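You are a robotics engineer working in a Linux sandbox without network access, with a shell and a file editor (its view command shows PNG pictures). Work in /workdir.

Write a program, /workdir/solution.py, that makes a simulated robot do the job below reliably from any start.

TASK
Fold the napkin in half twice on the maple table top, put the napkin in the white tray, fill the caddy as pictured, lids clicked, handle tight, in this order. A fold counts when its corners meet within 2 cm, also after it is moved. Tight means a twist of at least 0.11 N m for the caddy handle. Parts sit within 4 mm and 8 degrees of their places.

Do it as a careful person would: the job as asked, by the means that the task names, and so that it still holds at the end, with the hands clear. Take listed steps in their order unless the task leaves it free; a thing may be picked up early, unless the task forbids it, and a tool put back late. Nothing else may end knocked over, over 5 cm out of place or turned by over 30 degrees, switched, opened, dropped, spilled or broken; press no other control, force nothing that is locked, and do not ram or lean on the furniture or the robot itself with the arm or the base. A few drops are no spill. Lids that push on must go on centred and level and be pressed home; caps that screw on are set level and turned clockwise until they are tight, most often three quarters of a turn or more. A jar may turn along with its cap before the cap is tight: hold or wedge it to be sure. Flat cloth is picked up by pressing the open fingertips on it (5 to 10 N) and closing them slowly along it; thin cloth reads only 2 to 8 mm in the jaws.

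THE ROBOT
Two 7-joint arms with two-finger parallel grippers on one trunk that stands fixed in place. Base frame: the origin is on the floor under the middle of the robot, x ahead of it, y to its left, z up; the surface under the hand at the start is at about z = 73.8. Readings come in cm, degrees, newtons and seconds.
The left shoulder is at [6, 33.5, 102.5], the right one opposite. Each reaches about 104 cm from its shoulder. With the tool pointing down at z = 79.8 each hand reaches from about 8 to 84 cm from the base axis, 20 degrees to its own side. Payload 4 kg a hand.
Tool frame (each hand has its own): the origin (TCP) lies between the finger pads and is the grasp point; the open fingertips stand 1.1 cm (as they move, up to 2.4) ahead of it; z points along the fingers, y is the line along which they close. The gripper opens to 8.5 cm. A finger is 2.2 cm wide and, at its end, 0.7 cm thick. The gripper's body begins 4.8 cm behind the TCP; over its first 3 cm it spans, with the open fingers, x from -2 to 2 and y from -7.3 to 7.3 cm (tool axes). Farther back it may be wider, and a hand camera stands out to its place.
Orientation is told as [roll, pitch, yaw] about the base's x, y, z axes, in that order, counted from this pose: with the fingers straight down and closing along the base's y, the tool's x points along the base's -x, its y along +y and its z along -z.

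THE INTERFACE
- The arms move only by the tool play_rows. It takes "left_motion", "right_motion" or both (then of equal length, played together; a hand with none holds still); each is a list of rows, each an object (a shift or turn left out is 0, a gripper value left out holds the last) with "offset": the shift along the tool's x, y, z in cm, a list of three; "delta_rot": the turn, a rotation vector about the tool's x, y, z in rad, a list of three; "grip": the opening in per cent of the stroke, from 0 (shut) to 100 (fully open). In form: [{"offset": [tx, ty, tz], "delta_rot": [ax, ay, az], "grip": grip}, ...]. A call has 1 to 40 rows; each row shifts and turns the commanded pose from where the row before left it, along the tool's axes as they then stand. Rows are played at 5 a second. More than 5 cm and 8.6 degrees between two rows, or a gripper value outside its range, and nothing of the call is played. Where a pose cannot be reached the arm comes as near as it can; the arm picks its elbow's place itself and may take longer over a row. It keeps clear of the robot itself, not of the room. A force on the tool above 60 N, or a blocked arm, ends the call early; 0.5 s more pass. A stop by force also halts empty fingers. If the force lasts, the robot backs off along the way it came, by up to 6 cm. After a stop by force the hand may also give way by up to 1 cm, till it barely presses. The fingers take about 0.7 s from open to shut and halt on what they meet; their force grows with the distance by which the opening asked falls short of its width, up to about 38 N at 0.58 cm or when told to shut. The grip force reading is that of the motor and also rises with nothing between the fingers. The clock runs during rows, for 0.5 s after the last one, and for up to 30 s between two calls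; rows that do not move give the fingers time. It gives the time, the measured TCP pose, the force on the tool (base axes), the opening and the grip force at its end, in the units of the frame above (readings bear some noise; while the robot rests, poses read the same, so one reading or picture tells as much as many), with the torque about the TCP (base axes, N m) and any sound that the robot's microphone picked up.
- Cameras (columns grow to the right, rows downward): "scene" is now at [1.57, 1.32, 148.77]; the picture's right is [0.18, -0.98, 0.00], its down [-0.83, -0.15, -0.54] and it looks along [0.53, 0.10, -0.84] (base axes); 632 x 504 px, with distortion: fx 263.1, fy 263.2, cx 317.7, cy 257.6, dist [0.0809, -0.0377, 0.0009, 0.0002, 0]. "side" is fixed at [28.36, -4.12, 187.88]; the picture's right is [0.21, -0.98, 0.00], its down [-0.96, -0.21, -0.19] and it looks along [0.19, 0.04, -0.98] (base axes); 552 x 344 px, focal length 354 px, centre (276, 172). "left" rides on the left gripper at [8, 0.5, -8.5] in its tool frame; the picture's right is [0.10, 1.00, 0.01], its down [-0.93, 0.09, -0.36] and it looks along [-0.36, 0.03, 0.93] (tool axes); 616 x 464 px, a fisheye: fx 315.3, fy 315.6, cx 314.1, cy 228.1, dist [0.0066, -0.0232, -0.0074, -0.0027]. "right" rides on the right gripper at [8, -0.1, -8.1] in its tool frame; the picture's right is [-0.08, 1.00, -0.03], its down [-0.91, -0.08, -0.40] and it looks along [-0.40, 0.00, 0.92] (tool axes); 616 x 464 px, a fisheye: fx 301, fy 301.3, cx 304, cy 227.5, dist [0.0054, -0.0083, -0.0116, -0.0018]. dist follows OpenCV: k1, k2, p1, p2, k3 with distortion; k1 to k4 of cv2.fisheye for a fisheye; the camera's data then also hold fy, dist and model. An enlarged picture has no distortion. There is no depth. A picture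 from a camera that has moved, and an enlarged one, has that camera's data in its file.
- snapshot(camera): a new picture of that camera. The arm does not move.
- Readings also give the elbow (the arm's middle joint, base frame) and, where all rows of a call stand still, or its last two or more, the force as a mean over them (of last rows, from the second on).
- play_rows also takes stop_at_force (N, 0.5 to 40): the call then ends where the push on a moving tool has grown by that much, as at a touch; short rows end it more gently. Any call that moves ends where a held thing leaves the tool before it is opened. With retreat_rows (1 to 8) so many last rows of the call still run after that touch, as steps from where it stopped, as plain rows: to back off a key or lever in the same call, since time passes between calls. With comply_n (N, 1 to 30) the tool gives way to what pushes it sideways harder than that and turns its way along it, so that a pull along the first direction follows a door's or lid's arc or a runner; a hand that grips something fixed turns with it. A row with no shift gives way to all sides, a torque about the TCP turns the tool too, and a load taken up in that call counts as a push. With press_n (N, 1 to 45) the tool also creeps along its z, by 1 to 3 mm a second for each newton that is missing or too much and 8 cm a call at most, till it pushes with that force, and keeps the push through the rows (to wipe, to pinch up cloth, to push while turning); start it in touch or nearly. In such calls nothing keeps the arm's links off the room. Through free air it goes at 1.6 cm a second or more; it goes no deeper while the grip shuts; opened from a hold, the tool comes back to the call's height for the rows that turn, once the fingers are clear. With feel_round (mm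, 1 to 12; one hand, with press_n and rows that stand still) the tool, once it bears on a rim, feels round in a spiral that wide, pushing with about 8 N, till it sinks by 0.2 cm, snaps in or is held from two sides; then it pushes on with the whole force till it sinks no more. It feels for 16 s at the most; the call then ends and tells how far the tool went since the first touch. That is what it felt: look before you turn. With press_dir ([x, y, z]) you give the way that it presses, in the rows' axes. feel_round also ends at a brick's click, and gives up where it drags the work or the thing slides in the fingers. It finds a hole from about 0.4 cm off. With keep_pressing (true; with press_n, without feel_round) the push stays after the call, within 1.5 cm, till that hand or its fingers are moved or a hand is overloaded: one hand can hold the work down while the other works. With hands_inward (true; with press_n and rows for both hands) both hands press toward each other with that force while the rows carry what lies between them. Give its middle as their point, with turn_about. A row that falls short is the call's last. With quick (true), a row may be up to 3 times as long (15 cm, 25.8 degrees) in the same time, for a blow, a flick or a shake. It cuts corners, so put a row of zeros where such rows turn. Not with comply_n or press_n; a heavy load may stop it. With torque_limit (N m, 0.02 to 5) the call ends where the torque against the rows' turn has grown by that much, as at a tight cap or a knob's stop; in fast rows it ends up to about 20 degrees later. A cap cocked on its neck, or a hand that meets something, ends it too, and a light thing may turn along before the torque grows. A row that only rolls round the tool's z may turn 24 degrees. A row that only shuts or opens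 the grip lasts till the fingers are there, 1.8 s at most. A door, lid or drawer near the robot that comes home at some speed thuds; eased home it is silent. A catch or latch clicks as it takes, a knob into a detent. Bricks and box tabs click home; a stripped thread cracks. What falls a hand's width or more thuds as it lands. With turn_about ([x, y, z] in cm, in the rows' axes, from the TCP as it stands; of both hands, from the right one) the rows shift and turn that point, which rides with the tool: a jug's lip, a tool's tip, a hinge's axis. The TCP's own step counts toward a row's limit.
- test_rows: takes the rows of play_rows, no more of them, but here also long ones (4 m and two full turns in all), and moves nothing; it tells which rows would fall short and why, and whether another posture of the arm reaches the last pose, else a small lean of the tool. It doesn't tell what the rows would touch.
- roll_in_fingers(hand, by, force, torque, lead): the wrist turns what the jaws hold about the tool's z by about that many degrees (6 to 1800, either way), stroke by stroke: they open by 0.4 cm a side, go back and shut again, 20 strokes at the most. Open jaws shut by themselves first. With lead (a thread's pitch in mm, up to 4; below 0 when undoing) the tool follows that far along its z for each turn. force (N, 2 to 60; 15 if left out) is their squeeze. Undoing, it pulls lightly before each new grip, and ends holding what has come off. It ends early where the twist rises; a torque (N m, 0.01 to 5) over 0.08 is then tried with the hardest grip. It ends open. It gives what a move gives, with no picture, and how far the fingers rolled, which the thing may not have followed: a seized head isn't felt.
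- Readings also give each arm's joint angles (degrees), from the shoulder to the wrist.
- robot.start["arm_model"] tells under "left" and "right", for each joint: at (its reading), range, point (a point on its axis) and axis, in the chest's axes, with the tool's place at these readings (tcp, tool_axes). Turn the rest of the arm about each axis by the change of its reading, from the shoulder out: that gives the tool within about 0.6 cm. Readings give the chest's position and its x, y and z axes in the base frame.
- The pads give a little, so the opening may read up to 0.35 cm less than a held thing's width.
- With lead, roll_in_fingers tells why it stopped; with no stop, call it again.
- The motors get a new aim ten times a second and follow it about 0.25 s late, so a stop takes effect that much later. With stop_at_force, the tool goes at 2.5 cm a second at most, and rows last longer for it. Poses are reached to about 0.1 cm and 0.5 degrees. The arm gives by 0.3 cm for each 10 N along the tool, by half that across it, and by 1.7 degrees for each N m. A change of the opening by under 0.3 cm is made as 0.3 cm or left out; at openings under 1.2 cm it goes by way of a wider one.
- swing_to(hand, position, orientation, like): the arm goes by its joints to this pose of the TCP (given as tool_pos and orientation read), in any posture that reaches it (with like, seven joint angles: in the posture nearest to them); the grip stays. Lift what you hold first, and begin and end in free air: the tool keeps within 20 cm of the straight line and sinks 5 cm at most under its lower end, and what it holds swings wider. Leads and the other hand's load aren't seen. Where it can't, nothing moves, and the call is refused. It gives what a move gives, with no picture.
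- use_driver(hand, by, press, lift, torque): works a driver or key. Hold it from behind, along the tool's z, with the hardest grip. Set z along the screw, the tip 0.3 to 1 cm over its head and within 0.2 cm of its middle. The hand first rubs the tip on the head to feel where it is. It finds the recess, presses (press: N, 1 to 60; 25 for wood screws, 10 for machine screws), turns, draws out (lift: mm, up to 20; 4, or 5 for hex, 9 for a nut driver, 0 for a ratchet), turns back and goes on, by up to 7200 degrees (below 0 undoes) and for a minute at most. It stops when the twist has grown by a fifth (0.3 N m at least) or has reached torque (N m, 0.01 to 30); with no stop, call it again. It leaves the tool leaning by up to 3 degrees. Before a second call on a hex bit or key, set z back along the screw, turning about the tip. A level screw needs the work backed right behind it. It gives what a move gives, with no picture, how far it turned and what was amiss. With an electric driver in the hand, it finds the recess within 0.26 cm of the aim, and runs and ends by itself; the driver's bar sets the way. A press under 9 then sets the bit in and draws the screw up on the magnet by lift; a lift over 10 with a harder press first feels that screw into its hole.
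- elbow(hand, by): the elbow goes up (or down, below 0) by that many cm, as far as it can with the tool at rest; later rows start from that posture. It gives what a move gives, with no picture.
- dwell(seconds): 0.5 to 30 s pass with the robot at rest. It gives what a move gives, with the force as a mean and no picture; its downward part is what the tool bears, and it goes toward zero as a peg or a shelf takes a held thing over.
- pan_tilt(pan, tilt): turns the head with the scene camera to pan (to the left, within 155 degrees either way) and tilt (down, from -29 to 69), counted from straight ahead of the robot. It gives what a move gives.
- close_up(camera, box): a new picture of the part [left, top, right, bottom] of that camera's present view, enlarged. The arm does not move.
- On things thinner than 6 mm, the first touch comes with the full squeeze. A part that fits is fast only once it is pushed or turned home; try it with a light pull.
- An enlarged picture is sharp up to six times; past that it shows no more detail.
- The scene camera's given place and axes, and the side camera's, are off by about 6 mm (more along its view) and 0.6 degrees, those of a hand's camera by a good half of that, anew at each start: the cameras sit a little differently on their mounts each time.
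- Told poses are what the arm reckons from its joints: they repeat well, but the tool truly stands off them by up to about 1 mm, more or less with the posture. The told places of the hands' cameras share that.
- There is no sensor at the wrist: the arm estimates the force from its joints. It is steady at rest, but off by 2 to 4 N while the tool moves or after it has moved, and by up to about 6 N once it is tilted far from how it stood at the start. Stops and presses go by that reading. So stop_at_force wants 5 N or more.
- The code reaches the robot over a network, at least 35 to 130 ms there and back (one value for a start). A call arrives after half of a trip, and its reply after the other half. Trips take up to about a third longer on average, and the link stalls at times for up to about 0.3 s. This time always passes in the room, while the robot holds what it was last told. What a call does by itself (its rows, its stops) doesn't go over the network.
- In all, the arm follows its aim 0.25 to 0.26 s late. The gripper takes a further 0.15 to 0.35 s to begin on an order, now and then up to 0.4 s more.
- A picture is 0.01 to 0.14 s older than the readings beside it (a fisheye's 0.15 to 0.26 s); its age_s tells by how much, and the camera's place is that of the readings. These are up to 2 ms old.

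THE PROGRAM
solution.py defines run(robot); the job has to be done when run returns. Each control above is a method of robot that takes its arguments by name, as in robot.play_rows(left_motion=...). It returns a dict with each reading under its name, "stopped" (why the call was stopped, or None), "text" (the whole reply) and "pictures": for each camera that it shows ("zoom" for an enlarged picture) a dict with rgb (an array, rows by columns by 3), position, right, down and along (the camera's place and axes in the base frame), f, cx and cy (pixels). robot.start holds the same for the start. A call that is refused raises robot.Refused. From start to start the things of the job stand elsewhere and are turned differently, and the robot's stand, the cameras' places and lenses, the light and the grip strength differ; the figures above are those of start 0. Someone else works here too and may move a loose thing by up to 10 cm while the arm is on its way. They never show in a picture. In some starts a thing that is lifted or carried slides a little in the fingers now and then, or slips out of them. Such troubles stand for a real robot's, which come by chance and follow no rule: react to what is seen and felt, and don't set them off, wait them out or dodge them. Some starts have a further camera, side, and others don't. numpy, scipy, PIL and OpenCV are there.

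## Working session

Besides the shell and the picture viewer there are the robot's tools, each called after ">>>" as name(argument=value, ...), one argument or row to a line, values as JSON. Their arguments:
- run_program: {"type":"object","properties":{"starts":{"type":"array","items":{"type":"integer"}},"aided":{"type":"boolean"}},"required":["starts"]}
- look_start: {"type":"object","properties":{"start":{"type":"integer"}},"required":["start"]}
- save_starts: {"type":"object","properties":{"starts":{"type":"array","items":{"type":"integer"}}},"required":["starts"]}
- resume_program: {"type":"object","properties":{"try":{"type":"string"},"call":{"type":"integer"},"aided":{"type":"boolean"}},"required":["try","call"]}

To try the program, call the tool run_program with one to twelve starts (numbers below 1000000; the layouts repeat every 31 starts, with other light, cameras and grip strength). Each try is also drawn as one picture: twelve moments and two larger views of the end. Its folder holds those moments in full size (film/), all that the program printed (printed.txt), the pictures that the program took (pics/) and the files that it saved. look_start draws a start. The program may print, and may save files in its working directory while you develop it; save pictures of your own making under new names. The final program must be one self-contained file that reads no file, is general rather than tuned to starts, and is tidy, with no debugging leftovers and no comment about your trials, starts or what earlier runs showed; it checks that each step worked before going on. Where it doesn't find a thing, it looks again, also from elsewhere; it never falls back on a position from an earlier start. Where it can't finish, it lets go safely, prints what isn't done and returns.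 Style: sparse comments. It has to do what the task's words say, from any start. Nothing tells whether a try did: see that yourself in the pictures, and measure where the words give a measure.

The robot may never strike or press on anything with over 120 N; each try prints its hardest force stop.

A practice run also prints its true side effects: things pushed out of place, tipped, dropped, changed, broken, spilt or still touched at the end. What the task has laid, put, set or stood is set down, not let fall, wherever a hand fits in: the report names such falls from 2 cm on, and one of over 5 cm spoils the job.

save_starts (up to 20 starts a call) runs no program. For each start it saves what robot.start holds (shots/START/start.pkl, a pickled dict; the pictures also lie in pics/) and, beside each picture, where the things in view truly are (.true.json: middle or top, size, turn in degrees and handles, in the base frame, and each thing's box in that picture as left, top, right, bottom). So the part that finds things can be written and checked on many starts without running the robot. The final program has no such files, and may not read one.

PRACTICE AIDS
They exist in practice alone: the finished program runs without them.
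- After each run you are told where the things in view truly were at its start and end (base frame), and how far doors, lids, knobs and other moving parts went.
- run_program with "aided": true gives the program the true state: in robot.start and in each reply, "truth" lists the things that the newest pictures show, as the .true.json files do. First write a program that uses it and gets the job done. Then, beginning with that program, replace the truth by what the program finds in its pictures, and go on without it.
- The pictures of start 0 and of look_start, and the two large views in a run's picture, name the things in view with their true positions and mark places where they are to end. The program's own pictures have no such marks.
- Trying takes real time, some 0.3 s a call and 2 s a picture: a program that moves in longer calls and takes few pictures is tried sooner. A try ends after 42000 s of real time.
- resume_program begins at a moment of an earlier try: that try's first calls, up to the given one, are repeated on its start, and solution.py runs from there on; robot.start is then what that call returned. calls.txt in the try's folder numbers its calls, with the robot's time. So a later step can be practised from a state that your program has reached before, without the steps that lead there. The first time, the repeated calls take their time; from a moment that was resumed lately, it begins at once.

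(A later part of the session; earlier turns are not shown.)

```bash
cd /workdir && tail -c +24001 src/i_napkin.py
```

```text
 - 4
        return [name for name, part in self.site.parts.items()
                if any(depth < 40 and side > limit for depth, side in table.local(part_posts(name, part)))]

    def put_aside(self, name):
        table, limit = self.site.table, self.lane() - NAPKIN / 2 - (7 if name[0] == 'shaker' else 5)

        def wanted(spots):
            side = table.local(spots)[:, 1]
            return -20 * np.maximum(0, side - limit) - 0.05 * side

        self.picker.move(name, *self.picker.free_spot(name, wanted))

    def clear_lane(self):
        """Move the parts aside that can be gripped; true when none is left in the way or hidden."""
        site, picker = self.site, self.picker
        for _ in range(12):
            costs = {name: min(grip.cost for grip in picker.grips(name, site.parts[name])) for name in self.strays()}
            log('strays', {title(n): round(c) for n, c in costs.items()}) if costs else 0  # DEV
            if not costs or min(costs.values()) > 70:
                break
            picker.persist(self.put_aside, min(costs, key=costs.get))
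        return not self.strays() and (len(site.parts) == 2 * len(WELLS) + 1 or len(self.hidden) < 8)

    def is_free(self, spots):
        site = self.site
        return (site.room_at(spots, ['napkin']) > 0.8) & ~site.in_tray(spots, 0.) & (site.table.local(spots)[:, 0] > 1.8)

    def tips(self):
        """Pinches across the cloth's outermost points, the thinnest being worth the most."""
        cloth, tips = self.site.cloth, []
        spots = cloth.footprint()[::5]
        free = spots[self.is_free(spots)]
        for end in free[np.unique(np.argmax(free @ way(np.arange(0, 360, 15)), axis=0))] if len(free) else []:
            xy = free[np.linalg.norm(free - end, axis=1) < 5.5].mean(0)
            area = 5 * cloth.cell ** 2 * np.sum(np.linalg.norm(spots - end, axis=1) < 6)
            if all(norm(xy - other.pinch.xy) > 1 for other in tips):
                tips.append(Hold(35 - area, Pinch(xy, heading(end - xy) + 90, 5.4, 14, False), heading(xy - end)))
        return tips

    def hem_holds(self):
        border = self.site.cloth.border
        plainness = ndimage.minimum_filter1d(border.plainness, 3, mode='wrap')
        return [Hold(30 * plain - 5, Pinch(xy + 0.85 * way(yaw + 90), yaw, 5.6, 14, False), yaw + 90)
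                for xy, yaw, plain in zip(border.xy, border.yaw, plainness) if plain > 0.55]

    def corner_hold(self, corner, edge):
        """A pinch on one of a corner's hems, far enough from the corner to leave that uncreased."""
        border, toward = self.site.cloth.border, corner.yaw + 90 * edge
        xy = corner.xy + 3.6 * way(toward) + 0.85 * way(corner.yaw + 90 * (1 - edge))
        plainness = border.plainness[np.linalg.norm(border.xy - xy - 0.5 * way(toward), axis=1).argmin()]
        return Hold(20 + 60 * plainness, Pinch(xy, toward, 4.7, 14, True), corner.yaw + 45)

    def holds(self, holder):
        """Where to pinch next: best at a corner next to the one that is held, else at the cloth's trailing end."""
        holds = self.tips() + self.hem_holds()
        for corner, edge in itertools.product(self.site.cloth.corners, (0, 1)):
            hold = self.corner_hold(corner, edge)
            if holder and 18 < norm(holder.tip - at(corner.xy, self.site.table.z)) < 33:
                askew = abs(wrap(heading(holder.tip[:2] - corner.xy) - corner.yaw - 90 * (1 - edge)))
                hold = hold._replace(worth=hold.worth + np.interp(askew, [20, 45], [60, 0]))
            holds.append(hold)
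        spots = np.reshape([hold.pinch.xy for hold in holds], (-1, 2))
        flaws = sum(40 * (np.linalg.norm(spots - miss, axis=1) < 2.5) for miss in self.misses) + 300 * ~self.is_free(spots)
        if holder:
            apart = np.linalg.norm(spots - holder.tip[:2], axis=1)
            too_near = (apart < 17) | ((holder.tip[:2] - spots) @ self.site.table.inward < 4)
            flaws = flaws + 2.5 * self.site.table.local(spots)[:, 0] + np.abs(apart - 27) + 400 * too_near
        return sorted((hold._replace(worth=hold.worth - flaw) for hold, flaw in zip(holds, flaws)), key=lambda hold: -hold.worth)

    def plan(self, left, right):
        return self.draper.plan(dict(zip(self.site.bot.arms, (left, right))), self.site.table.spot(8, self.lane()))

    def take_corner(self):
        """Pinch the napkin with a free hand; false if it offers no hold."""
        site, draper, goal = self.site, self.draper, self.site.table.spot(8, self.lane())
        holder, self.misses = next(iter(draper.held), None), []
        for force in (14, 17, 17, 17):
            options = []
            for hold, arm in itertools.product(self.holds(holder), [holder.other] if holder else site.bot.arms):
                if all(-hold.worth < option[0] for option in options):
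                    facing = site.table.yaw + np.clip(wrap(hold.inward + 90 * arm.side - site.table.yaw), -90, 90)
                    plan = draper.plan({arm: hold.pinch._replace(force=force)}, goal, site.table.yaw - facing)
                    options.append((plan.cost - hold.worth, arm, plan, facing))
            cost, arm, plan, facing = min(options, key=lambda option: option[0], default=[np.inf] * 4)
            if cost > 250:
                break
            log('take', round(cost), plan.pinches[arm][2:])  # DEV
            if holder and not self.misses:
                draper.carry(dict(xy=draper.station.xy + 2.5 * unit(plan.pinches[arm].xy - draper.station.xy)))
            try:
                draper.pinch(plan, facing)
                self.at_corner[arm] = plan.pinches[arm].anchored
                return True
            except Missed:
                self.misses.append(plan.pinches[arm].xy)
                self.glance() if holder else self.look()
        return False

    def take_hem(self):
        """Pinch two neighbouring corners at once, where they lie free."""
        if self.site.cloth.near_corners():
            first, second = self.site.cloth.near_corners()
            pinches = [self.corner_hold(first, 1).pinch, self.corner_hold(second, 0).pinch]
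            plan = min(self.plan(*pinches), self.plan(*pinches[::-1]), key=lambda plan: plan.cost)
            if plan.cost < 120 and self.is_free(np.array([pinch.xy for pinch in pinches])).all():
                with contextlib.suppress(Missed):
                    self.draper.pinch(plan)
        return bool(self.draper.held)

    def draw_in(self, side, depth, height):
        """Pull the napkin along the lane onto the table. An open one stays at the very edge, where it has the most room."""
        table, goal = self.site.table, -1.2 if len(self.draper.held) == 2 else 3.5
        for _ in range(7):
            self.glance()
            tail = table.local(self.site.cloth.spots)[:, 0].min()
            if self.site.cloth.area < 0.65 * NAPKIN ** 2 or tail > -2.2 and not self.midlines():
                goal = 3.5
            if tail > goal - 1:
                break
            depth += goal - tail
            depth, height = min(depth, 31), height + max(0, depth - 31) / 0.7
            self.draper.carry(dict(xy=table.spot(depth, side), height=height), speed=1.5)

    def trail(self, first, last):
        """Let the napkin hang from one hand and draw its lower end over the table's edge along the lane."""
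        table, lane = self.site.table, self.lane()
        self.draper.hang(lane + first, 42, -4)
        self.draper.carry(dict(height=33), dict(xy=table.spot(12, lane + (first + last) / 2), height=28),
                          dict(xy=table.spot(30, lane + last), height=22, pitch=-10))
        self.draw_in(lane + last, 30, 22)

    def drape(self):
        """Let the napkin hang taut between both hands and lay it out along the lane, unless it is bunched up."""
        draper, lane = self.draper, self.lane()
        draper.hang(lane - 14 + max(20, draper.station.span) / 2, 33, 8)
        draper.stretch(31)
        if draper.station.span < 21:
            draper.let_go([min(draper.held, key=self.at_corner.get)])
        else:
            draper.carry(dict(xy=self.site.table.spot(-5, lane)))
            draper.drag_in(lane, 25, 3)
            self.draw_in(lane, 25, 3)

    def shift_aside(self):
        """Lay the napkin out lengthwise, off the parts that it hides or crowds."""
        site, table, lane = self.site, self.site.table, self.lane()
        avoid = np.vstack([self.hidden] + [site.parts[name].xy for name in self.strays()] * 100)

        def covers(sides):
            start, end = table.spot(4, lane + sides[0]), table.spot(33, lane + sides[1])
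            return np.sum(np.abs((avoid - start) @ perp(unit(end - start))) < 9)

        if self.take_corner():
            self.trail(*min(itertools.product((0, -9, 9), (11, 0, -10)), key=covers))
            self.draper.lay_down()

    def open_up(self):
        """Pass the napkin from hand to hand, each taking its trailing corner, until it hangs open."""
        draper = self.draper
        if not self.take_hem():
            self.take_corner()
        for turns_left in range(5, -1, -1):
            if len(draper.held) == 2:
                with contextlib.suppress(Slipped):
                    self.drape()
            if len(draper.held) == 1:
                self.trail(*next(iter(draper.held)).side * np.array([-4, 7]))
            if not draper.held or not turns_left or len(draper.held) == 2 and self.site.cloth.near_corners():
                break
            if len(draper.held) == 2:
                draper.let_go(list(draper.held)[:1])
            if not self.take_corner():
                break
        if draper.held:
            draper.lay_down()

    def midlines(self):
        """Pairs of points near the ends of the napkin's midline, each with a cost; none unless it lies flat."""
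        cloth = self.site.cloth
        corners = cloth.near_corners() if cloth.area > 0.74 * NAPKIN ** 2 else ()
        if not corners:
            return []
        ends = [[(inset, *cloth.locate(corner, np.array([inset, NAPKIN / 2])[::order])) for inset in (2.7, 4.45, 6.2)]
                for corner, order in zip(corners, (1, -1))]
        return [(5 * (abs(inset_a - 4.2) + abs(inset_b - 4.2)) - 40 * (clear_a + clear_b), a, b)
                for (inset_a, a, clear_a), (inset_b, b, clear_b) in itertools.product(*ends)
                if min(clear_a, clear_b) > 0.35 and abs(norm(a - b) + inset_a + inset_b - NAPKIN) < 2]

    def first_crease(self):
        options = []
        for cost, *ends in self.midlines():
            pinches = [Pinch(xy - 0.13 * self.site.table.inward, heading(ends[0] - ends[1]) + 90, 4.6, 14, False) for xy in ends]
            options += [(cost + plan.cost, plan) for plan in (self.plan(*pinches), self.plan(*pinches[::-1]))]
        log('creases', sorted(round(o[0]) for o in options)[:2]) if options else 0  # DEV
        return min((option for option in options if option[0] < 160), key=lambda option: option[0], default=(0, None))[1]

    def place_for(self, kind, arms):
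        """Where along the table's edge one of these hands best takes overhanging corners."""
        table, lane = self.site.table, self.lane()
        places = [kind(self.draper, arm, table.spot(-OVERHANG, lane + arm.side * side), table.yaw + arm.side * SKEW)
                  for arm in arms for side in range(4, 29, 2)]
        costs = [place.cost() + 0.3 * abs(table.local(place.corner)[1] - lane) for place in places]
        log('places', lane, np.round(costs))  # DEV
        return places[np.argmin(costs)]

    def packet(self):
        """The folded napkin, if its corners meet. Plies that do not meet make it larger than it should be."""
        packet = self.site.cloth.packet(self.site.table.yaw)
        excess = packet.length - NAPKIN / max(1, self.folds)
        if self.folds and -1.2 < excess < 1.6 and 15 < packet.depth < 17.6 and packet.area > 0.92 * packet.length * packet.depth:
            return packet
        return None

    def fold_once(self, hold):
        """Lift the cloth by its midline, so that the halves fall together, and draw it back onto the table."""
        draper, table = self.draper, self.site.table
        self.place = place = self.place_for(Turner, self.site.bot.arms)
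        depth, side = table.local(place.corner + (NAPKIN / 2, 14.4) @ place.frame)
        skew = place.arm.side * SKEW
        draper.pinch(hold)
        draper.hang(side - 0.14 * skew, 16.5)
        draper.stretch(draper.station.span + 2.5)
        hanging(self.site)  # DEV
        draper.drag_in(side - 0.14 * skew, depth, 1.5, skew)
        draper.lay_down()
        self.folds = 1

    def fold_again(self, strip):
        arm, inward = self.place.arm, self.place.frame[1]
        corner, target = strip.hem[::arm.side]
        amiss = -OVERHANG - self.site.table.local(corner)[0]
        if -0.35 < amiss < 0.45:
            Turner(self.draper, arm, corner, strip.yaw).turn_over(target)
            self.folds, self.corners_toward = 2, strip.yaw - 135 * arm.side
        else:
            middle = strip.hem.mean(0) + 7.5 * way(strip.yaw)
            self.draper.slide(middle, strip.yaw + 90, [(middle + (amiss + 0.15 * np.sign(amiss)) * inward, 0)])

    def into_tray(self, square):
        """Slide the napkin's corners over the table's edge, turned so that they lie on the left, and tow it from there."""
        site, table, arm = self.site, self.site.table, self.site.bot.left
        middle = square.hem.mean(0) + 8 * way(square.yaw)
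        toward = self.corners_toward + wrap(square.yaw + 45 - self.corners_toward, 90)
        spin = wrap(table.yaw + SKEW + 135 - toward)
        if site.in_tray(middle, -4.):
            self.draper.slide(middle, square.yaw, [(site.tray.xy, wrap(site.tray.yaw - square.yaw, 90))])
        elif site.in_tray(middle, 4.):
            self.folds = 0
        elif abs(spin) > 12 or abs(table.local(square.hem[0])[0] + OVERHANG + 0.1) > 0.5:
            place = self.place_for(Tower, [arm])
            halfway = [(table.spot(10, self.lane()), spin / 2)] * int(abs(spin) > 45)
            self.draper.slide(middle, square.yaw, [*halfway, (place.corner + (8, 8.4) @ place.frame, spin)])
            self.corners_toward = toward + spin
        else:
            Tower(self.draper, arm, square.hem[0], square.yaw).tow()

    def look(self):
        self.site.survey()
        self.hidden = self.hidden[self.site.cloth.read(self.site.cloth.mask, self.hidden) > 0.5]
        snapshot(self.site); p = self.site.cloth.packet(self.site.table.yaw)  # DEV
        log('packet', self.site.table.local(p.hem).round(1).tolist(), np.round(p[2:], 2)) if self.folds else 0  # DEV

    def glance(self):
        self.site.look_at_cloth(self.site.table.spot(17, self.lane()))
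        snapshot(self.site)  # DEV

    def start_over(self):
        self.folds, is_clear = 0, self.clear_lane()
        hold = self.first_crease()
        if hold:
            self.fold_once(hold)
        elif is_clear:
            self.open_up()
        else:
            self.shift_aside()

    def put_back(self):
        """After a mishap: lay down what is still held."""
        draper = self.draper
        if len(draper.held) == 2:
            draper.let_go([min(draper.held, key=lambda arm: arm.tip[2])])
        with contextlib.suppress(Slipped):
            if draper.held and (draper.station.height > 8 or self.site.table.local(draper.station.xy)[0] < 12):
                self.trail(0, 0)
            if draper.held:
                draper.lay_down()

    def is_done(self):
        return bool(self.folds == 2 and self.packet()) and self.site.in_tray(self.site.cloth.spots, 0.).mean() > 0.97

    def fold_away(self):
        """Take the napkin on step by step, each time from how it is seen to lie."""
        for _ in range(30):
            packet = self.packet()
            try:
                if packet:
                    (self.fold_again if self.folds == 1 else self.into_tray)(packet)
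                else:
                    self.start_over()
            except Trouble as trouble:
                print(f'{trouble}; looking again')
                self.put_back()
            self.look()
            if self.is_done():
                return
            if SPY.over(): break  # DEV
        raise Trouble('the napkin does not lie folded in the tray')
```

```bash
cd /workdir && cat dev/devlib.py && cat dev/t3.py dev/t4.py dev/mk.sh dev/ed.py dev/s.sh dev/s1.sh dev/l.sh dev/pv.py dev/vw.py && cat src/j_main.py
```

```text
# ---- dev helpers ----
import time, pickle, os, re
_LOG = open('log.txt', 'w', buffering=1)
np.set_printoptions(precision=2, suppress=True, linewidth=200)
def log(*a): _LOG.write(' '.join(map(str,a))+'\n')
def print(*a): log('PRINT',SPY.n,*a)
class Spy:
    def __init__(s, robot):
        s._r = robot; s.Refused = robot.Refused; s.n = 0; s.t0 = time.time(); s.truth = {}
        s.resumed = None
        s.start = robot.start
        if 'arm_model' not in robot.start or robot.start.get('time_s', 1) > 0:
            k = int(re.search(r'start(\d+)', os.getcwd()).group(1))
            s.start = pickle.load(open(f'/workdir/dev/starts/{k}.pkl', 'rb')); s.resumed = robot.start
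        else:
            k = int(re.search(r'start(\d+)', os.getcwd()).group(1))
            pickle.dump(dict(robot.start), open(f'/workdir/dev/starts/{k}.pkl', 'wb'))
        s.k = k; s.begin = s.now = robot.start.get('time_s', 0)
        for t in (s.start.get('truth') or []) + (robot.start.get('truth') or []): s.truth[t['name']] = t
    def over(s): return s.now > s.begin + P.get('cap', 600)
    def __getattr__(s, name):
        def f(**kw):
            t = time.time(); s.n += 1
            try: o = getattr(s._r, name)(**kw)
            except s.Refused as e:
                log(f'  #{s.n} {name} REFUSED {e}'); raise
            if s.resumed is not None and not s.begin: s.begin = o.get('time_s', 0)
            s.now = o.get('time_s', s.now)
            for th in o.get('truth') or []: s.truth[th['name']] = th
            hs = [h for h in ('left', 'right') if h + '_motion' in kw or kw.get('hand') == h]
            ex = ' '.join(f"{h[0].upper()} {o[h+'_tool_pos']} {o[h+'_orientation']} F{o[h+'_force']} g{o[h+'_finger_gap']} j{[round(x) for x in o[h+'_joint angles']]}" for h in hs if h + '_tool_pos' in o)
            opt = {k: v for k, v in kw.items() if 'motion' not in k and k not in ('hand', 'position', 'orientation', 'like')}
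            log(f"  #{s.n} {name} {opt or ''} r{time.time()-t:.1f} t{o.get('time_s','')} {ex} {(o.get('stopped') or '')[:150]}")
            return o
        return f
def dev_bot(robot):
    global SPY
    SPY = Spy(robot); bot = Bot(SPY)
    if SPY.resumed is not None:
        bot.state.update(SPY.resumed)
        if 'left_tool_pos' not in SPY.resumed: bot.wait(0.5)
        bot.look('scene')
    return bot
def nap(tag=''):
    n = SPY.truth.get('napkin')
    if n: log('NAP', tag, n['own_corners'], 'open', n['lies_open'], 'top', n['top_z'], {k: v for k, v in n.items() if k not in ('own_corners', 'lies_open', 'top_z', 'box', 'name', 'corners')})
    return n and np.array(n['own_corners'])

FS=[]
_fi=Folder.__init__
def _finit(s,p): _fi(s,p); FS[:]=[s]
Folder.__init__=_finit
def checkpoint(site,tag):
    """state for resume_program"""
    b=site.bot; plain=lambda s:s and tuple(s)
    d=dict(errors=b.errors,whites=b.whites,wood=b.wood,table=dict(site.table.__dict__),caddy=plain(site.caddy),tray=plain(site.tray),parts={n:tuple(p) for n,p in site.parts.items()},
           fitted=site.fitted,ahead=site.ahead,arm=site.arm.name,heap=site.heap,n=SPY.n,F=[(f.folds,f.place and (f.place.arm.name,f.place.corner,f.place.yaw+90*f.place.arm.side),f.corners_toward) for f in FS])
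    pickle.dump(d,open(f'state_{tag}.pkl','wb'))
def restore(site,path):
    d=pickle.load(open(path,'rb')); b=site.bot
    b.errors,b.whites,b.wood=d['errors'],d['whites'],d['wood']; site.table=Table.__new__(Table); site.table.__dict__.update(d['table'])
    site.caddy,site.tray=Sighting(*d['caddy']),Sighting(*d['tray']); site.parts={n:Sighting(*p) for n,p in d['parts'].items()}
    site.fitted,site.ahead,site.arm,site.heap=d['fitted'],d['ahead'],getattr(b,d['arm']),d['heap']; SPY.n+=d['n']
def check(site):
    T=SPY.truth
    nm=lambda n:'caddy handle' if n[1]=='wooden' else n[1]+(' sprinkle shaker' if n[0].endswith('shaker') else ' shaker lid')
    if T: log('CHECK z %.2f'%(site.table.z-T['maple table top']['top'][2]),len(site.parts),np.array([norm(p.xy-T[nm(n)]['centre'][:2]) for n,p in site.parts.items() if nm(n) in T]))
def guarded(f):
    def run(robot):
        try: f(dev_bot(robot))
        except Exception:
            import traceback; log(traceback.format_exc())
    return run
SHOTS=[0]
def snapshot(site):
    """table-aligned top view with mask outline and corners"""
    tb,c=site.table,site.cloth; k=0.14
    S,Tt=np.meshgrid(np.arange(42,-4,-k),np.arange(80,20,-k),indexing='ij')
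    xy=tb.corner+S[...,None]*tb.inward+Tt[...,None]*tb.leftward
    im=c.view.sample(np.dstack([xy,np.full(S.shape,tb.z+.2)])).copy()
    m=c.read(c.mask,xy)>0.5; im[m&~ndimage.binary_erosion(m)]=(0,255,0)
    px=lambda p:tuple(int(v) for v in ((np.array([42,80])-tb.local(p))/k)[::-1])
    for q in c.corners: cv2.circle(im,px(q.xy),7,(255,0,0),1)
    n=SPY.truth.get('napkin')
    if n:
        cs=np.array(n['own_corners'])
        for i,p in enumerate(cs): cv2.putText(im,str(i),px(p),0,0.45,(255,255,0),1)
        D=np.linalg.norm(cs[:,None]-cs,axis=2)
        log('NAP',SHOTS[0],'call',SPY.n,n['lies_open'],*((' '.join('%.1f,%.1f,%.1f'%(*tb.local(p),p[2]-tb.z) for p in cs),'near',np.sort(D,1)[:,1].round(1),'spread %.1f'%D.max()) if np.sort(D,1)[:,1].max()<6 else ()))
    cv2.imwrite(f'pics/9{SHOTS[0]:02d}.png',im[:,:,::-1]); checkpoint(site,SHOTS[0]); dump(site,SHOTS[0]); SHOTS[0]+=1
def dump(site,tag):
    d=dict(site.cloth.view.__dict__); d['rgb']=cv2.imencode('.jpg',d['rgb'],[cv2.IMWRITE_JPEG_QUALITY,98,cv2.IMWRITE_JPEG_SAMPLING_FACTOR,cv2.IMWRITE_JPEG_SAMPLING_FACTOR_444])[1]
    pickle.dump((d,SPY.truth.get('napkin')),open(f'view_{tag}.pkl','wb'))
def resumed(bot,run,tag):
    site=Site(bot); restore(site,f'/workdir/runs/{run}/state_{tag}.pkl'); site.survey(); SHOTS[0]=10*(tag//10+1)
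    F=Folder(Picker(site))
    for f in pickle.load(open(f'/workdir/runs/{run}/state_{tag}.pkl','rb')).get('F',[]):
        F.folds,F.corners_toward=f[0],f[2]; F.place=f[1] and Turner(F.draper,getattr(bot,f[1][0]),*f[1][1:])
    return site,F
def hanging(site,tag='HANG',arms=None):
    if not SPY.truth: return
    b=site.bot; tb=site.table; m=np.mean([a.tip for a in arms or b.arms],0); keep(b.zoom('scene',m-7*UP,16))
    log(tag,' '.join('%.1f,%.1f,%.1f'%(*(tb.local(p)-tb.local(m)),p[2]-m[2]) for p in np.array(SPY.truth['napkin']['own_corners'])))

import json
P={}
def params(**d):
    q=json.load(open('/workdir/dev/queue.json')); P.update(d)
    if q: P.update(q[0]); log('PARAMS',q[0]); json.dump(q[1:],open('/workdir/dev/queue.json','w'))
KEPT=[0]
def keep(view,flip=False):
    cv2.imwrite(f'pics/k{KEPT[0]:02d}.png',view.rgb[::-1,::-1,::-1] if flip else view.rgb[:,:,::-1]); KEPT[0]+=1
def lag(site):
    if not P.get('lag'): return
    b=site.bot; b.wait(0.5); c=np.array(SPY.truth['napkin']['own_corners']); log(' lag',np.linalg.norm(c-b.right.tip,axis=1).round(1),b.left.gap,b.right.gap)
def lag2(site,tag=''):
    b=site.bot; b.wait(0.5); c=site.table.local(np.array(SPY.truth['napkin']['own_corners']))
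    log(' ',tag,'len %.1f lag %.1f %.1f across %.1f %.1f s %.1f %.1f mid %.1f'%(c[0,1]-c[1,1],c[3,1]-c[0,1],c[1,1]-c[2,1],c[3,0]-c[0,0],c[2,0]-c[1,0],c[0,0],c[1,0],c[:,1].mean()-site.table.local(b.right.tip)[1]),b.left.gap,b.right.gap)
def ridge(site):
    if SPY.truth: keep(site.bot.zoom('scene',(site.bot.left.tip+site.bot.right.tip)/2,14))
def corners(site,tag=''):
    if not SPY.truth: return
    site.bot.look('scene'); tb=site.table
    log(' ',tag,' '.join('%.1f,%.1f,%.1f'%(*tb.local(p),p[2]-tb.z) for p in np.array(SPY.truth['napkin']['own_corners'])),'g',site.bot.left.gap,site.bot.right.gap,'call',SPY.n)
def verdict(site):
    if not SPY.truth: return
    site.park(); site.bot.look('scene'); T=SPY.truth; c=T['sprinkle caddy']; z=T['maple table top']['top'][2]; c0=[t for t in SPY.start['truth'] if t['name']=='sprinkle caddy'][0]
    f=lambda n,xy:'%.2f/%.1f'%(norm(np.array(T[n]['centre'][:2])-xy),T[n]['centre'][2]-z) if n in T else '?'
    yaw=site.caddy.yaw+wrap(c['yaw']-site.caddy.yaw,90); w=lambda k:np.array(c['centre'][:2])+spun(WELLS[k],yaw)
    log('END caddy %.1f %d'%(norm(np.subtract(c['centre'],c0['centre'])),wrap(c['yaw']-c0['yaw'])),'H',f('caddy handle',c['centre'][:2]),'S',*[f(k+' sprinkle shaker',w(k)) for k in WELLS],'L',*[f(k+' shaker lid',w(k)) for k in WELLS])
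@guarded
def run(bot):
    P['cap']=600
    site=Site(bot)
    site.explore(); site.feel_table(); site.calibrate(); check(site); snapshot(site)
    p=Picker(site); F=Folder(p); log('lane',F.lane())
    try: F.fold_away(); log('NAPKIN DONE')
    except Trouble as t: log('NAPKIN FAILED',t)
    if site.arm is bot.left:
        try: Assembly(p).build()
        finally: verdict(site)
@guarded
def run(bot):
    params(run='061_start25',tag=6,arms='LR',cap=300)
    site,F=resumed(bot,P['run'],P['tag']); tb=site.table; L,R=bot.arms; D=F.draper
    old=F.place_for; F.place_for=lambda k,a: old(k,a if k is Tower else [x for x in bot.arms if x.name[0].upper() in P['arms']])
    try: F.fold_away()
    finally: keep(bot.zoom('scene',at(site.tray.xy,tb.z),14))
#!/bin/bash
# mk.sh exp.py : library + dev helpers + experiment -> solution.py
cd /workdir; cat src/*.py dev/devlib.py "$@" > solution.py; python3 -m py_compile solution.py
def sub(path,a,b,n=1):
    path='/workdir/src/'+[f for f in __import__('os').listdir('/workdir/src') if f.startswith(path)][0] if len(path)==1 else path
    s=open(path).read(); assert s.count(a)>=1,(path,a); open(path,'w').write(s.replace(a,b) if n==0 else s.replace(a,b,n))
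def swap(path,first,after,new):
    """replace from `first` up to (not including) `after`"""
    path='/workdir/src/'+[f for f in __import__('os').listdir('/workdir/src') if f.startswith(path)][0] if len(path)==1 else path
    s=open(path).read(); i=s.index(first); j=s.index(after,i) if after else len(s); open(path,'w').write(s[:i]+new+s[j:])
#!/bin/bash
cd /workdir; for d in $(ls runs | tail -${1:-1}); do echo $d; grep -v -E "^  #|^  File|^    |^Traceback|^calib|^strays|^places|^creases|^$" runs/$d/log.txt | cut -c1-170; grep -E "REFUSED|stopped" runs/$d/log.txt | grep -v stop_at_force | sed -E 's/play_rows.*(stopped)/\1/' | cut -c1-110; grep "^  #" runs/$d/log.txt | grep -o " t[0-9.]* " | grep -v "t " | tail -1; done; date
#!/bin/bash
# s1.sh run : one-line-ish story
cd /workdir; grep -v -E "^  #|^  File|^    |^Traceback|^calib|^places|^$|^HANG|^take|^hollow" runs/$1/log.txt | sed -E "s/np.float64//g; s/'//g; s/, /,/g; s/ call / c/; s/left/L/g; s/right/R/g; s/pinched/P/; s/stretched/str/; s/NAP /N/" | cut -c1-${2:-130} | uniq | tr '\n' '|'; echo
#!/bin/bash
# l.sh run from to : log lines without pictures
cd /workdir; d=${1:-$(ls runs | tail -1)}; [ "$d" = . ] && d=$(ls runs | tail -1)
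awk -v a=${2:-0} -v b=${3:-99999} '/^  #/{n=substr($1,2)+0} n>=a&&n<=b' runs/$d/log.txt | grep -v -E "snapshot|close_up" | sed -E 's/play_rows //; s/ r[0-9.]+ / /; s/, /,/g; s/^ +//' | cut -c1-${4:-230}
# pv.py cols width run:idx,idx run:idx ... -> pics/m.png  (idx = file-name prefix)
import sys,glob,cv2,numpy as np
cols,w=int(sys.argv[1]),int(sys.argv[2]); ims=[]
for a in sys.argv[3:]:
    d,ix=a.split(':')
    for i in ix.split(','):
        for f in sorted(glob.glob(f'/workdir/runs/{d}/pics/{i}*.png' if i!='9' else f'/workdir/runs/{d}/pics/9??.png')):
            im=cv2.imread(f); im=cv2.resize(im,(w,int(w*im.shape[0]/im.shape[1])),interpolation=cv2.INTER_AREA)
            cv2.putText(im,f.split('/')[-3][9:]+' '+f.split('/')[-1][:-4],(3,12),0,0.45,(0,255,0)); ims.append(im)
h=max(i.shape[0] for i in ims); ims=[np.pad(i,((0,h-i.shape[0]),(0,0),(0,0))) for i in ims]
while len(ims)%cols: ims.append(ims[0]*0)
cv2.imwrite('/workdir/pics/m.png',np.vstack([np.hstack(ims[i:i+cols]) for i in range(0,len(ims),cols)]))
# offline: load(run,tag) -> site with .cloth, truth
import pickle,glob,types
src=''.join(open(f).read() for f in sorted(glob.glob('/workdir/src/*.py')))
exec(compile(src,'src','exec'))
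np.set_printoptions(precision=2,suppress=True,linewidth=200)
def log(*a): pass
def snapshot(*a): pass
class Fake:
    Refused=KeyError
    def __init__(s,k): s.start=pickle.load(open(f'/workdir/dev/starts/{k}.pkl','rb'))
def load(run,tag):
    k=int(run.split('start')[1]); bot=Bot(Fake(k)); site=Site(bot); b=bot
    d=pickle.load(open(f'/workdir/runs/{run}/state_{tag}.pkl','rb'))
    b.errors,b.whites,b.wood=d['errors'],d['whites'],d['wood']; site.table=Table.__new__(Table); site.table.__dict__.update(d['table'])
    site.caddy,site.tray=Sighting(*d['caddy']),Sighting(*d['tray']); site.parts={n:Sighting(*p) for n,p in d['parts'].items()}
    site.fitted,site.ahead,site.arm,site.heap=d['fitted'],d['ahead'],getattr(b,d['arm']),d['heap']
    v,truth=pickle.load(open(f'/workdir/runs/{run}/view_{tag}.pkl','rb')); v['rgb']=cv2.imdecode(v['rgb'],1)
    view=View.__new__(View); view.__dict__.update(v)
    site.cloth=Cloth(site,view,site.table.spot(17,48),36)
    return site,truth


def give_up(site):
    """Bring down whatever the hands still hold, and let go of it."""
    for arm in site.bot.arms:
        with contextlib.suppress(Trouble):
            if arm.gap > 0.08 and arm.reading('gripper_force') > 10:
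                arm.move(at(arm.pos, min(arm.pos[2], site.level(2.5))), speed=0.5, stop_at_force=6)
                arm.grip(arm.gap + 1.5)
                arm.move(arm.within_reach(arm.pos + 8 * UP, arm.axes), speed=2)


def run(robot):
    site = Site(Bot(robot))
    to_do = ['fold the napkin twice and put it in the tray', 'fill the caddy']
    try:
        site.explore()
        site.feel_table()
        site.calibrate()
        picker = Picker(site)
        Folder(picker).fold_away()
        del to_do[0]
        Assembly(picker).build()
        print('The napkin lies folded in the tray and the caddy is filled.')
    except Exception as trouble:
        print(f'Stopped: {trouble}. Not done: {"; ".join(to_do)}.')
        give_up(site)
    with contextlib.suppress(Trouble):
        site.park()
```

```bash
cd /workdir && cat src/e_site.py
```

```text
ROUGH_TABLE_HEIGHT = 74.
STAND_FRONT = 17.
HANDLE, LYING_HANDLE = ('handle', 'wooden'), ('lying handle', 'wooden')
FINDERS = {'shaker': find_shakers, 'lid': find_lids}

Stance = collections.namedtuple('Stance', 'cost pos axes')

# A part's mark is the point on it that the pictures give; tipped is what a quarter turn makes of it.
Kind = collections.namedtuple('Kind', 'radius height length mark tipped')
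KINDS = {'shaker': Kind(SHAKER_RADIUS, SHAKER_HEIGHT, 0, SHAKER_HEIGHT, None),
         'lid': Kind(LID_RADIUS, LID_HEIGHT, 0, LID_HEIGHT, None),
         'handle': Kind(HANDLE_RADIUS, HANDLE_LENGTH, 0, HANDLE_LENGTH, None),
         'lying shaker': Kind(SHAKER_RADIUS, 2 * SHAKER_RADIUS, SHAKER_HEIGHT, SHAKER_RADIUS, 'shaker'),
         'lying lid': Kind(LID_RADIUS, 2 * LID_RADIUS, LID_HEIGHT, LID_RADIUS, 'lid'),
         'lying handle': Kind(HANDLE_RADIUS, 2 * HANDLE_RADIUS, HANDLE_LENGTH, HANDLE_RADIUS, 'handle'),
         'upturned lid': Kind(LID_RADIUS, LID_HEIGHT, 0, LID_HEIGHT, 'lying lid')}


def hand_balls(gap):
    """The hand as balls in the tool frame: x, y, z and radius."""
    reach, pad = tip_reach(gap), gap / 2
    finger = [(x, pad + 0.4 + 0.1 * z, reach - z, 0.45) for x in (-0.7, 0.7) for z in (0.45, 1.3, 2.2)]
    finger += [(0, pad + 0.8, reach - 3.4, 1.1), (0, pad + 1.5, reach - 5.2, 1.6), (0, 3.2 + pad / 2, -6.3, 2.)]
    half = np.array(finger + [(0, 1.6, -6.6, 2.)])
    body = [(0, 0, -12, 4.3), (0, 0, -18, 4.8), (0, 0, -24, 4.8), (0, 0, -30, 5.5), (-4.8, 0, -12.5, 2.2)]
    camera = [(8.6, 0, -9.7, 2.2), (6, 0, -12, 1.5), (5.5, 0, -18, 4.2)]
    return np.vstack([half, half * [1, -1, 1, 1], body, camera])


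def part_posts(name, part):
    kind = KINDS[name[0]]
    end = max(0, kind.length / 2 - 1.2)
    return [(*(part.xy + s * way(part.yaw)), kind.radius + 0.3 * bool(s), part.foot + kind.height) for s in {-end, 0, end}]


def tilted(yaws, tilts):
    """All these yaws with all these leans about the line along which the fingers close."""
    yaws, tilts = (np.ravel(v).astype(float) for v in np.meshgrid(yaws, tilts))
    return yaws, (way(yaws) * tilts).T


class Site:
    """What stands where on the table, and how the hands get about between it."""

    def __init__(self, bot):
        self.bot = bot
        self.ahead = bot.state['head pan, tilt'][0]
        self.table = self.caddy = self.tray = self.cloth = self.scene = self.arm = self.stood_at = None
        self.heap, self.refuted = [], []
        self.parts = {}
        self.fitted = {}

    def level(self, height):
        return self.table.z + height

    def well(self, colour):
        return self.caddy.xy + spun(WELLS[colour], self.caddy.yaw)

    def in_tray(self, xy, margin):
        return np.abs((xy - self.tray.xy) @ way(self.tray.yaw + np.array([0, 90]))).max(-1) < TRAY_HALF + margin

    def posts(self, skip=()):
        """Everything on the table as upright cylinders: x, y, radius and height."""
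        posts = [post for name, part in self.parts.items() if name not in skip for post in part_posts(name, part)]
        posts += [(*(self.caddy.xy if name == HANDLE else self.well(name[1])), KINDS[name[0]].radius, top)
                  for name, top in self.fitted.items() if name not in skip]
        if 'caddy' not in skip:
            posts += [(*(self.caddy.xy + spun(offset, self.caddy.yaw)), 1.7, CADDY_HEIGHT)
                      for offset in itertools.product(np.linspace(-5.1, 5.1, 5), repeat=2)]
        if 'tray' not in skip:
            rim = Outline.square(TRAY_HALF - 0.6, 0.3, 14).placed(self.tray.xy, self.tray.yaw)
            posts += [(p.real, p.imag, 0.8, TRAY_HEIGHT) for p in rim.points]
        if 'napkin' not in skip:
            posts += self.heap
        return np.array(posts)

    def room(self, centres, radii, skip=()):
        """The distance from each ball to the nearest thing on the table."""
        heights = centres[..., 2] - self.table.z
        room = np.full(heights.shape, 30.)
        posts = self.posts(skip)
        flat = centres.reshape(-1, 3)[:, :2]
        posts = posts[np.all((posts[:, :2] > flat.min(0) - 10) & (posts[:, :2] < flat.max(0) + 10), axis=1)]
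        for x, y, radius, top in posts:
            aside, above = np.hypot(centres[..., 0] - x, centres[..., 1] - y) - radius, heights - top
            room = np.minimum(room, np.hypot(np.maximum(aside, 0), np.maximum(above, 0))
                              + np.minimum(np.maximum(aside, above), 0))
        for foot, yaw in self.table.boards:
            behind, across = ((centres[..., :2] - foot) @ way(yaw + a) for a in (0, 90))
            beyond = np.array([(BOARD_SLOPE * heights - behind - 0.5) * 0.89, behind - BOARD_FOOT,
                               np.abs(across) - BOARD_HALF - 0.5, heights - BOARD_HEIGHT])
            room = np.minimum(room, np.linalg.norm(np.maximum(beyond, 0), axis=0) + np.minimum(beyond.max(0), 0))
        return room - radii

    def room_at(self, xy, skip=()):
        return self.room(np.insert(np.asarray(xy, float), 2, self.table.z, axis=-1), 0., skip)

    def clearance(self, pos, axes, gap, skip=(), load=()):
        """The room that the hand and its load have at each of many poses."""
        balls = np.vstack([hand_balls(gap), *load])
        centres = pos[:, None] + np.einsum('nij,mj->nmi', axes, balls[:, :3])
        in_channel = np.clip(np.minimum(-self.table.local(centres)[..., 0], centres[..., 0] - STAND_FRONT), 0, None)
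        over_table = np.hypot(np.maximum(centres[..., 2] - self.table.z, 0), in_channel) - balls[:, 3]
        over_table = np.where(balls[:, 2] < -4, over_table, 30)
        return np.minimum(self.room(centres, balls[:, 3], skip), over_table).min(1)

    def stances(self, arm, point, depth, yaws, leans, gap, skip=(), best_lean=0.):
        """Poses that have the point this deep along the fingers, each with a cost for strain and lack of room."""
        axes = tool(yaws, leans)
        pos = point - axes[..., 2] * depth
        room = self.clearance(pos, axes, gap, skip)
        cost = (arm.strain(pos, axes, yaws) + 0.6 * np.linalg.norm(leans - best_lean, axis=1)
                + 80 * np.maximum(0, 0.5 - room) + 5 * np.maximum(0, 2 - room))
        return [Stance(*stance) for stance in zip(cost, pos, axes)]

    def stance(self, *arguments, **options):
        return min(self.stances(*arguments, **options), key=lambda stance: stance.cost)

    def route(self, arm, pos, R, gap=None, skip=(), load=()):
        """Poses that lead up, across and down to a pose, no higher than the things between demand."""
        widest = max(arm.gap, gap or 0)
        for z in min(arm.pos[2], pos[2]) + np.arange(0, 42, 1.5):
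            first = arm.within_reach(at(arm.pos, max(z, arm.pos[2])), arm.axes)
            last = arm.within_reach(at(pos, max(z, pos[2])), R)
            across = arm.path(last, R, start=(first, arm.axes), speed=1.5)
            room = self.clearance(*map(np.array, zip(*across)), widest, skip, load)
            if room.min() > 1:
                break
        poses = arm.path(first) if norm(first - arm.pos) > 0.1 else []
        poses += poses[-1:] + arm.path(last, R, start=(first, arm.axes), speed=3.5 if len(load) else 4.5)
        return poses + (poses[-1:] + arm.path(pos, R, start=poses[-1]) if norm(last - pos) > 0.1 else [])

    def travel(self, arm, pos, R, gap=None, skip=(), load=()):
        for _ in range(2):
            poses = self.route(arm, pos, R, gap, skip, load)
            stopped = arm.play(arm.rows(poses + poses[-1:] * 2, gap))
            if stopped and len(load):
                raise Trouble(stopped)
            if norm(arm.pos - pos) < 0.8 and angle_between(arm.axes, R) < 2.5:
                return
            blocked = norm(arm.force) > 9
            self.unwind(arm, pos, R)
            if blocked:
                break
        raise Trouble(f'the {arm.name} hand does not reach its place')

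    def unwind(self, arm, pos, R):
        """Take up a fresh posture high above a pose."""
        arm.move(arm.within_reach(at(arm.pos, max(arm.pos[2], self.level(30))), arm.axes))
        with contextlib.suppress(Trouble):
            arm.swing(arm.within_reach(at(pos, max(pos[2], self.level(34))), R), R)

    def parking(self, arm):
        bearing = arm.side * 38 + self.ahead * (1.5 if arm.side * self.ahead > 0 else 0.5)
        return at(arm.shoulder[:2] + 35 * way(bearing), ROUGH_TABLE_HEIGHT + 33), tool(bearing + 180)

    def park(self, *arms):
        """Take the hands out of the head camera's view."""
        motions = {}
        for arm in arms or self.bot.arms:
            pos, R = self.parking(arm)
            if norm(arm.pos - pos) > 2:
                motions[arm] = arm.rows(self.route(arm, pos, R) if self.tray else arm.path(pos, R))
        if motions:
            self.bot.play(motions)
        for arm in motions:
            if arm.joints[5] < 0 or arm.joints[1] < -10 or norm(arm.pos - self.parking(arm)[0]) > 5:
                self.unwind(arm, *self.parking(arm))

    def explore(self):
        """Find the table, the caddy and the tray, turning the head where they are not in view."""
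        straight = self.ahead
        for pan in (0, -30, 30, -60, 60):
            self.ahead = straight + pan
            self.park()
            self.bot.call('pan_tilt', pan=self.ahead, tilt=53)
            self.scene = view = self.bot.panorama()
            self.bot.whites['scene'] = view.white = white_of(view.rgb)
            self.table = Table(view, ROUGH_TABLE_HEIGHT)
            self.bot.wood = view.wood = self.table.wood
            if self.take_stock():
                self.arm = min(self.bot.arms, key=lambda arm: norm(self.caddy.xy - arm.shoulder[:2]) + 8 * arm.side)
                return
        raise Trouble('the caddy and the tray are not to be seen')

    def survey(self):
        self.park()
        self.scene = self.bot.panorama()
        self.take_stock()

    def take_stock(self):
        view, table = self.scene, self.table
        caddy = find_caddy(view, table.spot(28, 35), 42, self.level(CADDY_HEIGHT), table.in_view) or self.caddy
        tray = find_tray(view, table.spot(28, 70), 48, self.level(TRAY_HEIGHT), table.in_view) or self.tray
        if not (caddy and tray):
            return False
        self.caddy, self.tray = caddy, tray
        known, self.parts = self.parts, {}
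        for name, part in known.items():
            seen = name[0] not in FINDERS and part.score > 0.5 and self.sight(view, name, part.xy, 2., part.foot)
            if seen:
                self.parts[name] = part._replace(xy=seen.xy)
        self.add_sightings(view, table.spot(28, table.local(caddy.xy)[1] + 10), 42)
        self.cloth = Cloth(self, view, table.spot(24, table.local(tray.xy)[1] - 18), 44)
        self.heap = self.cloth.posts()
        return True

    def look_at_cloth(self, middle):
        self.cloth = Cloth(self, self.bot.zoom('scene', at(middle, self.table.z), 22), middle, 30)
        self.heap = self.cloth.posts()
        if self.cloth.area < 20:
            raise Trouble('the napkin is not to be seen')

    def sight(self, view, name, middle, radius, foot=0., allowed=None):
        """Where a picture shows this part round about a place, or None."""
        (kind, colour), allowed = name, allowed or within(middle, radius)
        z = self.level(foot + KINDS[kind].mark)
        if name == HANDLE:
            seen = find_upright_handle(view, middle, radius, z)
        elif kind == 'lying shaker':
            seen = find_lying_shaker(view, middle, radius, z, allowed, colour)
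        elif KINDS[kind].length:
            seen = find_lying(view, middle, radius, z, allowed, LID_PROFILE if colour in HUES else HANDLE_PROFILE, colour)
        else:
            found = FINDERS[kind.split()[-1]](view, middle, radius + 4, z, allowed)
            seen = next((part for part in found if hue_gap(part.shade, colour) < 40), None)
        return seen and seen._replace(foot=foot)

    def state_of(self, name):
        """The name under which a part is known, whichever way up it is, or None."""
        return next((other for other in (*self.parts, *self.fitted)
                     if other[1] == name[1] and other[0].split()[-1] == name[0].split()[-1]), None)

    def add_sightings(self, view, middle, half):
        """Note the parts in a picture that are not yet known."""
        for kind, find in FINDERS.items():
            seen = by_colour(find(view, middle, half, self.level(KINDS[kind].mark), self.unclaimed))
            self.parts.update({(kind, colour): part for colour, part in seen.items() if not self.state_of((kind, colour))})
        self.add_fallen(view, HANDLE, middle, half)

    def add_fallen(self, view, name, middle, half):
        """Look for a missing part on its side, also on top of the caddy."""
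        if self.state_of(name):
            return
        lying = (f'lying {name[0].split()[-1]}', name[1])
        seen = [(lying, self.sight(view, lying, middle, half, 0., self.off_tray))]
        if name[1] in HUES or self.stood_at is not None:
            seen.append((lying, self.sight(view, lying, self.caddy.xy, CADDY_HALF, CADDY_HEIGHT, self.on_caddy)))
        if name[1] not in HUES and self.stood_at is not None:
            seen.append((HANDLE, self.sight(view, HANDLE, self.stood_at, 12)))
        name, part = max(seen, key=lambda pair: pair[1].score if pair[1] else 0)
        if part:
            self.parts[name] = part

    def unclaimed(self, view, xy, z):
        """Which places on a level are in view and do not show a thing that is known already."""
        free = self.table.in_view(view, xy, z)
        claims = [(self.caddy.xy, CADDY_HALF, CADDY_HEIGHT), (self.tray.xy, TRAY_HALF, TRAY_HEIGHT)]
        claims += [(part.xy, 1.7, height) for name, part in self.parts.items() if name != LYING_HANDLE
                   for height in np.arange(KINDS[name[0]].height, 0, -1.4)]
        claims += [(self.well(name[1]), 1.7, height) for name, top in self.fitted.items() if name != HANDLE
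                   for height in (top, top - 2)]
        for middle, radius, height in claims:
            seen_at = view.eye[:2] + (middle - view.eye[:2]) * (view.eye[2] - z) / (view.eye[2] - self.level(height))
            free &= np.linalg.norm(xy - seen_at, axis=-1) > radius
        return free & (self.table.local(xy)[..., 1] < self.table.local(self.tray.xy)[1] + 5)

    def unrefuted(self, xy):
        return np.all([np.linalg.norm(xy - spot, axis=-1) > 2.5 for spot in self.refuted], axis=0)

    def off_tray(self, view, xy, z):
        """A strip of wood between the tray and the napkin can look like the handle."""
        return self.unclaimed(view, xy, z) & ~self.in_tray(xy, 4.) & self.unrefuted(xy)

    def on_caddy(self, view, xy, z):
        return within(self.caddy.xy, CADDY_HALF + 1)(view, xy, z) & self.unrefuted(xy)

    def bareness(self, spots, radius):
        """The share of bare wood round each spot."""
        photo = Photo(self.scene, self.caddy.xy, 45, self.table.z, 0.25)
        return photo.read(photo.mean(np.abs(photo.tint - self.table.wood) < 0.16, radius), spots)

    def feel_table(self):
        """Find the table's height by touching a bare spot beside the caddy."""
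        arm, table = self.arm, self.table
        spots = Plan(self.caddy.xy, 30, 1.5).xy
        bare = self.bareness(spots, 4.5)
        room = np.minimum(self.room_at(spots), table.local(spots).min(2))
        worth = (60 * bare + 3 * np.minimum(room, 7) - 0.1 * np.linalg.norm(spots - table.spot(16, 36), axis=2)
                 - np.maximum(0, np.abs(np.linalg.norm(spots - arm.shoulder[:2], axis=2) - 50) - 16))
        spot = spots[np.unravel_index(worth.argmax(), worth.shape)]
        _, pos, R = self.stance(arm, at(spot, table.z), tip_reach(0), *tilted(range(0, 360, 15), [0]), 0)
        self.travel(arm, pos + 9 * UP, R, 0)
        arm.move(pos + 4 * UP, R)
        if not arm.move(pos - 4 * UP, R, speed=0.4, stop_at_force=6):
            raise Trouble('the table top was not felt')
        table.z = arm.tip[2]
        arm.shift(5 * UP)

    def landmarks(self, view):
        """Where a picture shows the rings and the round parts."""
        marks, top = {}, self.level(CADDY_HEIGHT)
        caddy = find_caddy(view, self.caddy.xy, 12, top, within(self.caddy.xy, 3))
        for colour in WELLS if caddy else ():
            xy, _, share = snap(view, RING, caddy.xy + spun(WELLS[colour], caddy.yaw), 0, top, 0.2, turns=False)
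            marks['ring', colour] = at(xy, top), share
        for name, part in self.parts.items():
            top = self.level(KINDS[name[0]].mark)
            if name[0] in FINDERS and view.sees(at(part.xy, top), 40):
                for seen in FINDERS[name[0]](view, part.xy, 6, top, within(part.xy, 2.5))[:1]:
                    marks[name] = at(seen.xy, top), seen.score
        return {name: view.project(point) for name, (point, share) in marks.items() if share > 0.7}

    def calibrate(self):
        """Look at the caddy from several sides and find how the cameras truly sit on their mounts."""
        arm, bot = self.arm, self.bot
        crowd = np.mean([self.caddy.xy] + [part.xy for part in self.parts.values()], axis=0)
        shots = [(0, self.scene, self.landmarks(self.scene))]
        for roll, height, share in ((-100, 20, 0.6), (-40, 11, 0.), (20, 22, 1.), (100, 13, 0.2)):
            point = at(self.caddy.xy + share * (crowd - self.caddy.xy), self.level(height))
            outward = arm.bearing(point)
            yaws, tilts = np.meshgrid(outward + 180 + roll + np.array([-15, 0, 15]), np.arange(0, 31, 5))
            _, pos, R = self.stance(arm, point, 0, yaws.ravel(), np.outer(tilts, way(outward)), STROKE)
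            self.travel(arm, pos, R, STROKE)
            view = bot.look(arm.name)
            if len(shots) == 1:
                bot.whites[arm.name] = view.white = self.cast_of(view)
            shots.append((1, view, self.landmarks(view)))
        errors = adjust_mounts(shots, self.caddy, self.parts, self.table.z)
        bot.errors['scene'], bot.errors[arm.name] = errors
        self.scene = self.scene.remounted(errors[0], self.scene.axes)
        self.table = Table(self.scene, self.table.z)
        self.take_stock()

    def cast_of(self, view):
        """A camera's colour cast, from how it shows the bare wood."""
        photo = Photo(self.scene, view.eye, 14, self.table.z, 0.5)
        rgb = view.sample(photo.points(self.table.z))
        shades = tint(rgb[(np.abs(photo.tint - self.table.wood) < 0.1) & (rgb.max(2) < 250) & (rgb.max(2) > 70)])
        return np.median(shades.real) + 1j * np.median(shades.imag) - self.table.wood if len(shades) else 0j


def adjust_mounts(shots, caddy, parts, table):
    """The mounting errors of the head's and the hand's camera that make all pictures agree."""
    names = [name for name in parts if name[0] in FINDERS]

    def misses(guess):
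        places = {('ring', colour): at(guess[12:14] + spun(well, guess[14]), table + CADDY_HEIGHT)
                  for colour, well in WELLS.items()}
        places.update({name: at(xy, table + KINDS[name[0]].mark) for name, xy in zip(names, guess[15:].reshape(-1, 2))})
        result = [guess[:12] / np.repeat([0.7, 0.6, 0.4, 0.35], 3)]
        for camera, view, marks in shots:
            view = view.remounted(guess[6 * camera:6 * camera + 6], view.axes)
            result += [(view.project(places[name]) - pixel) / 0.6 for name, pixel in marks.items()]
        return np.concatenate(result)

    guess = np.concatenate([np.zeros(12), caddy.xy, [caddy.yaw]] + [parts[name].xy for name in names])
    for loss in ('soft_l1', 'cauchy'):
        guess = optimize.least_squares(misses, guess, loss=loss, f_scale=2.5).x
    log('calib', guess[:12], 'rms', np.sqrt(np.mean(misses(guess)[12:] ** 2)) * 0.6, [len(s[2]) for s in shots])  # DEV
    return guess[:6], guess[6:12]
```

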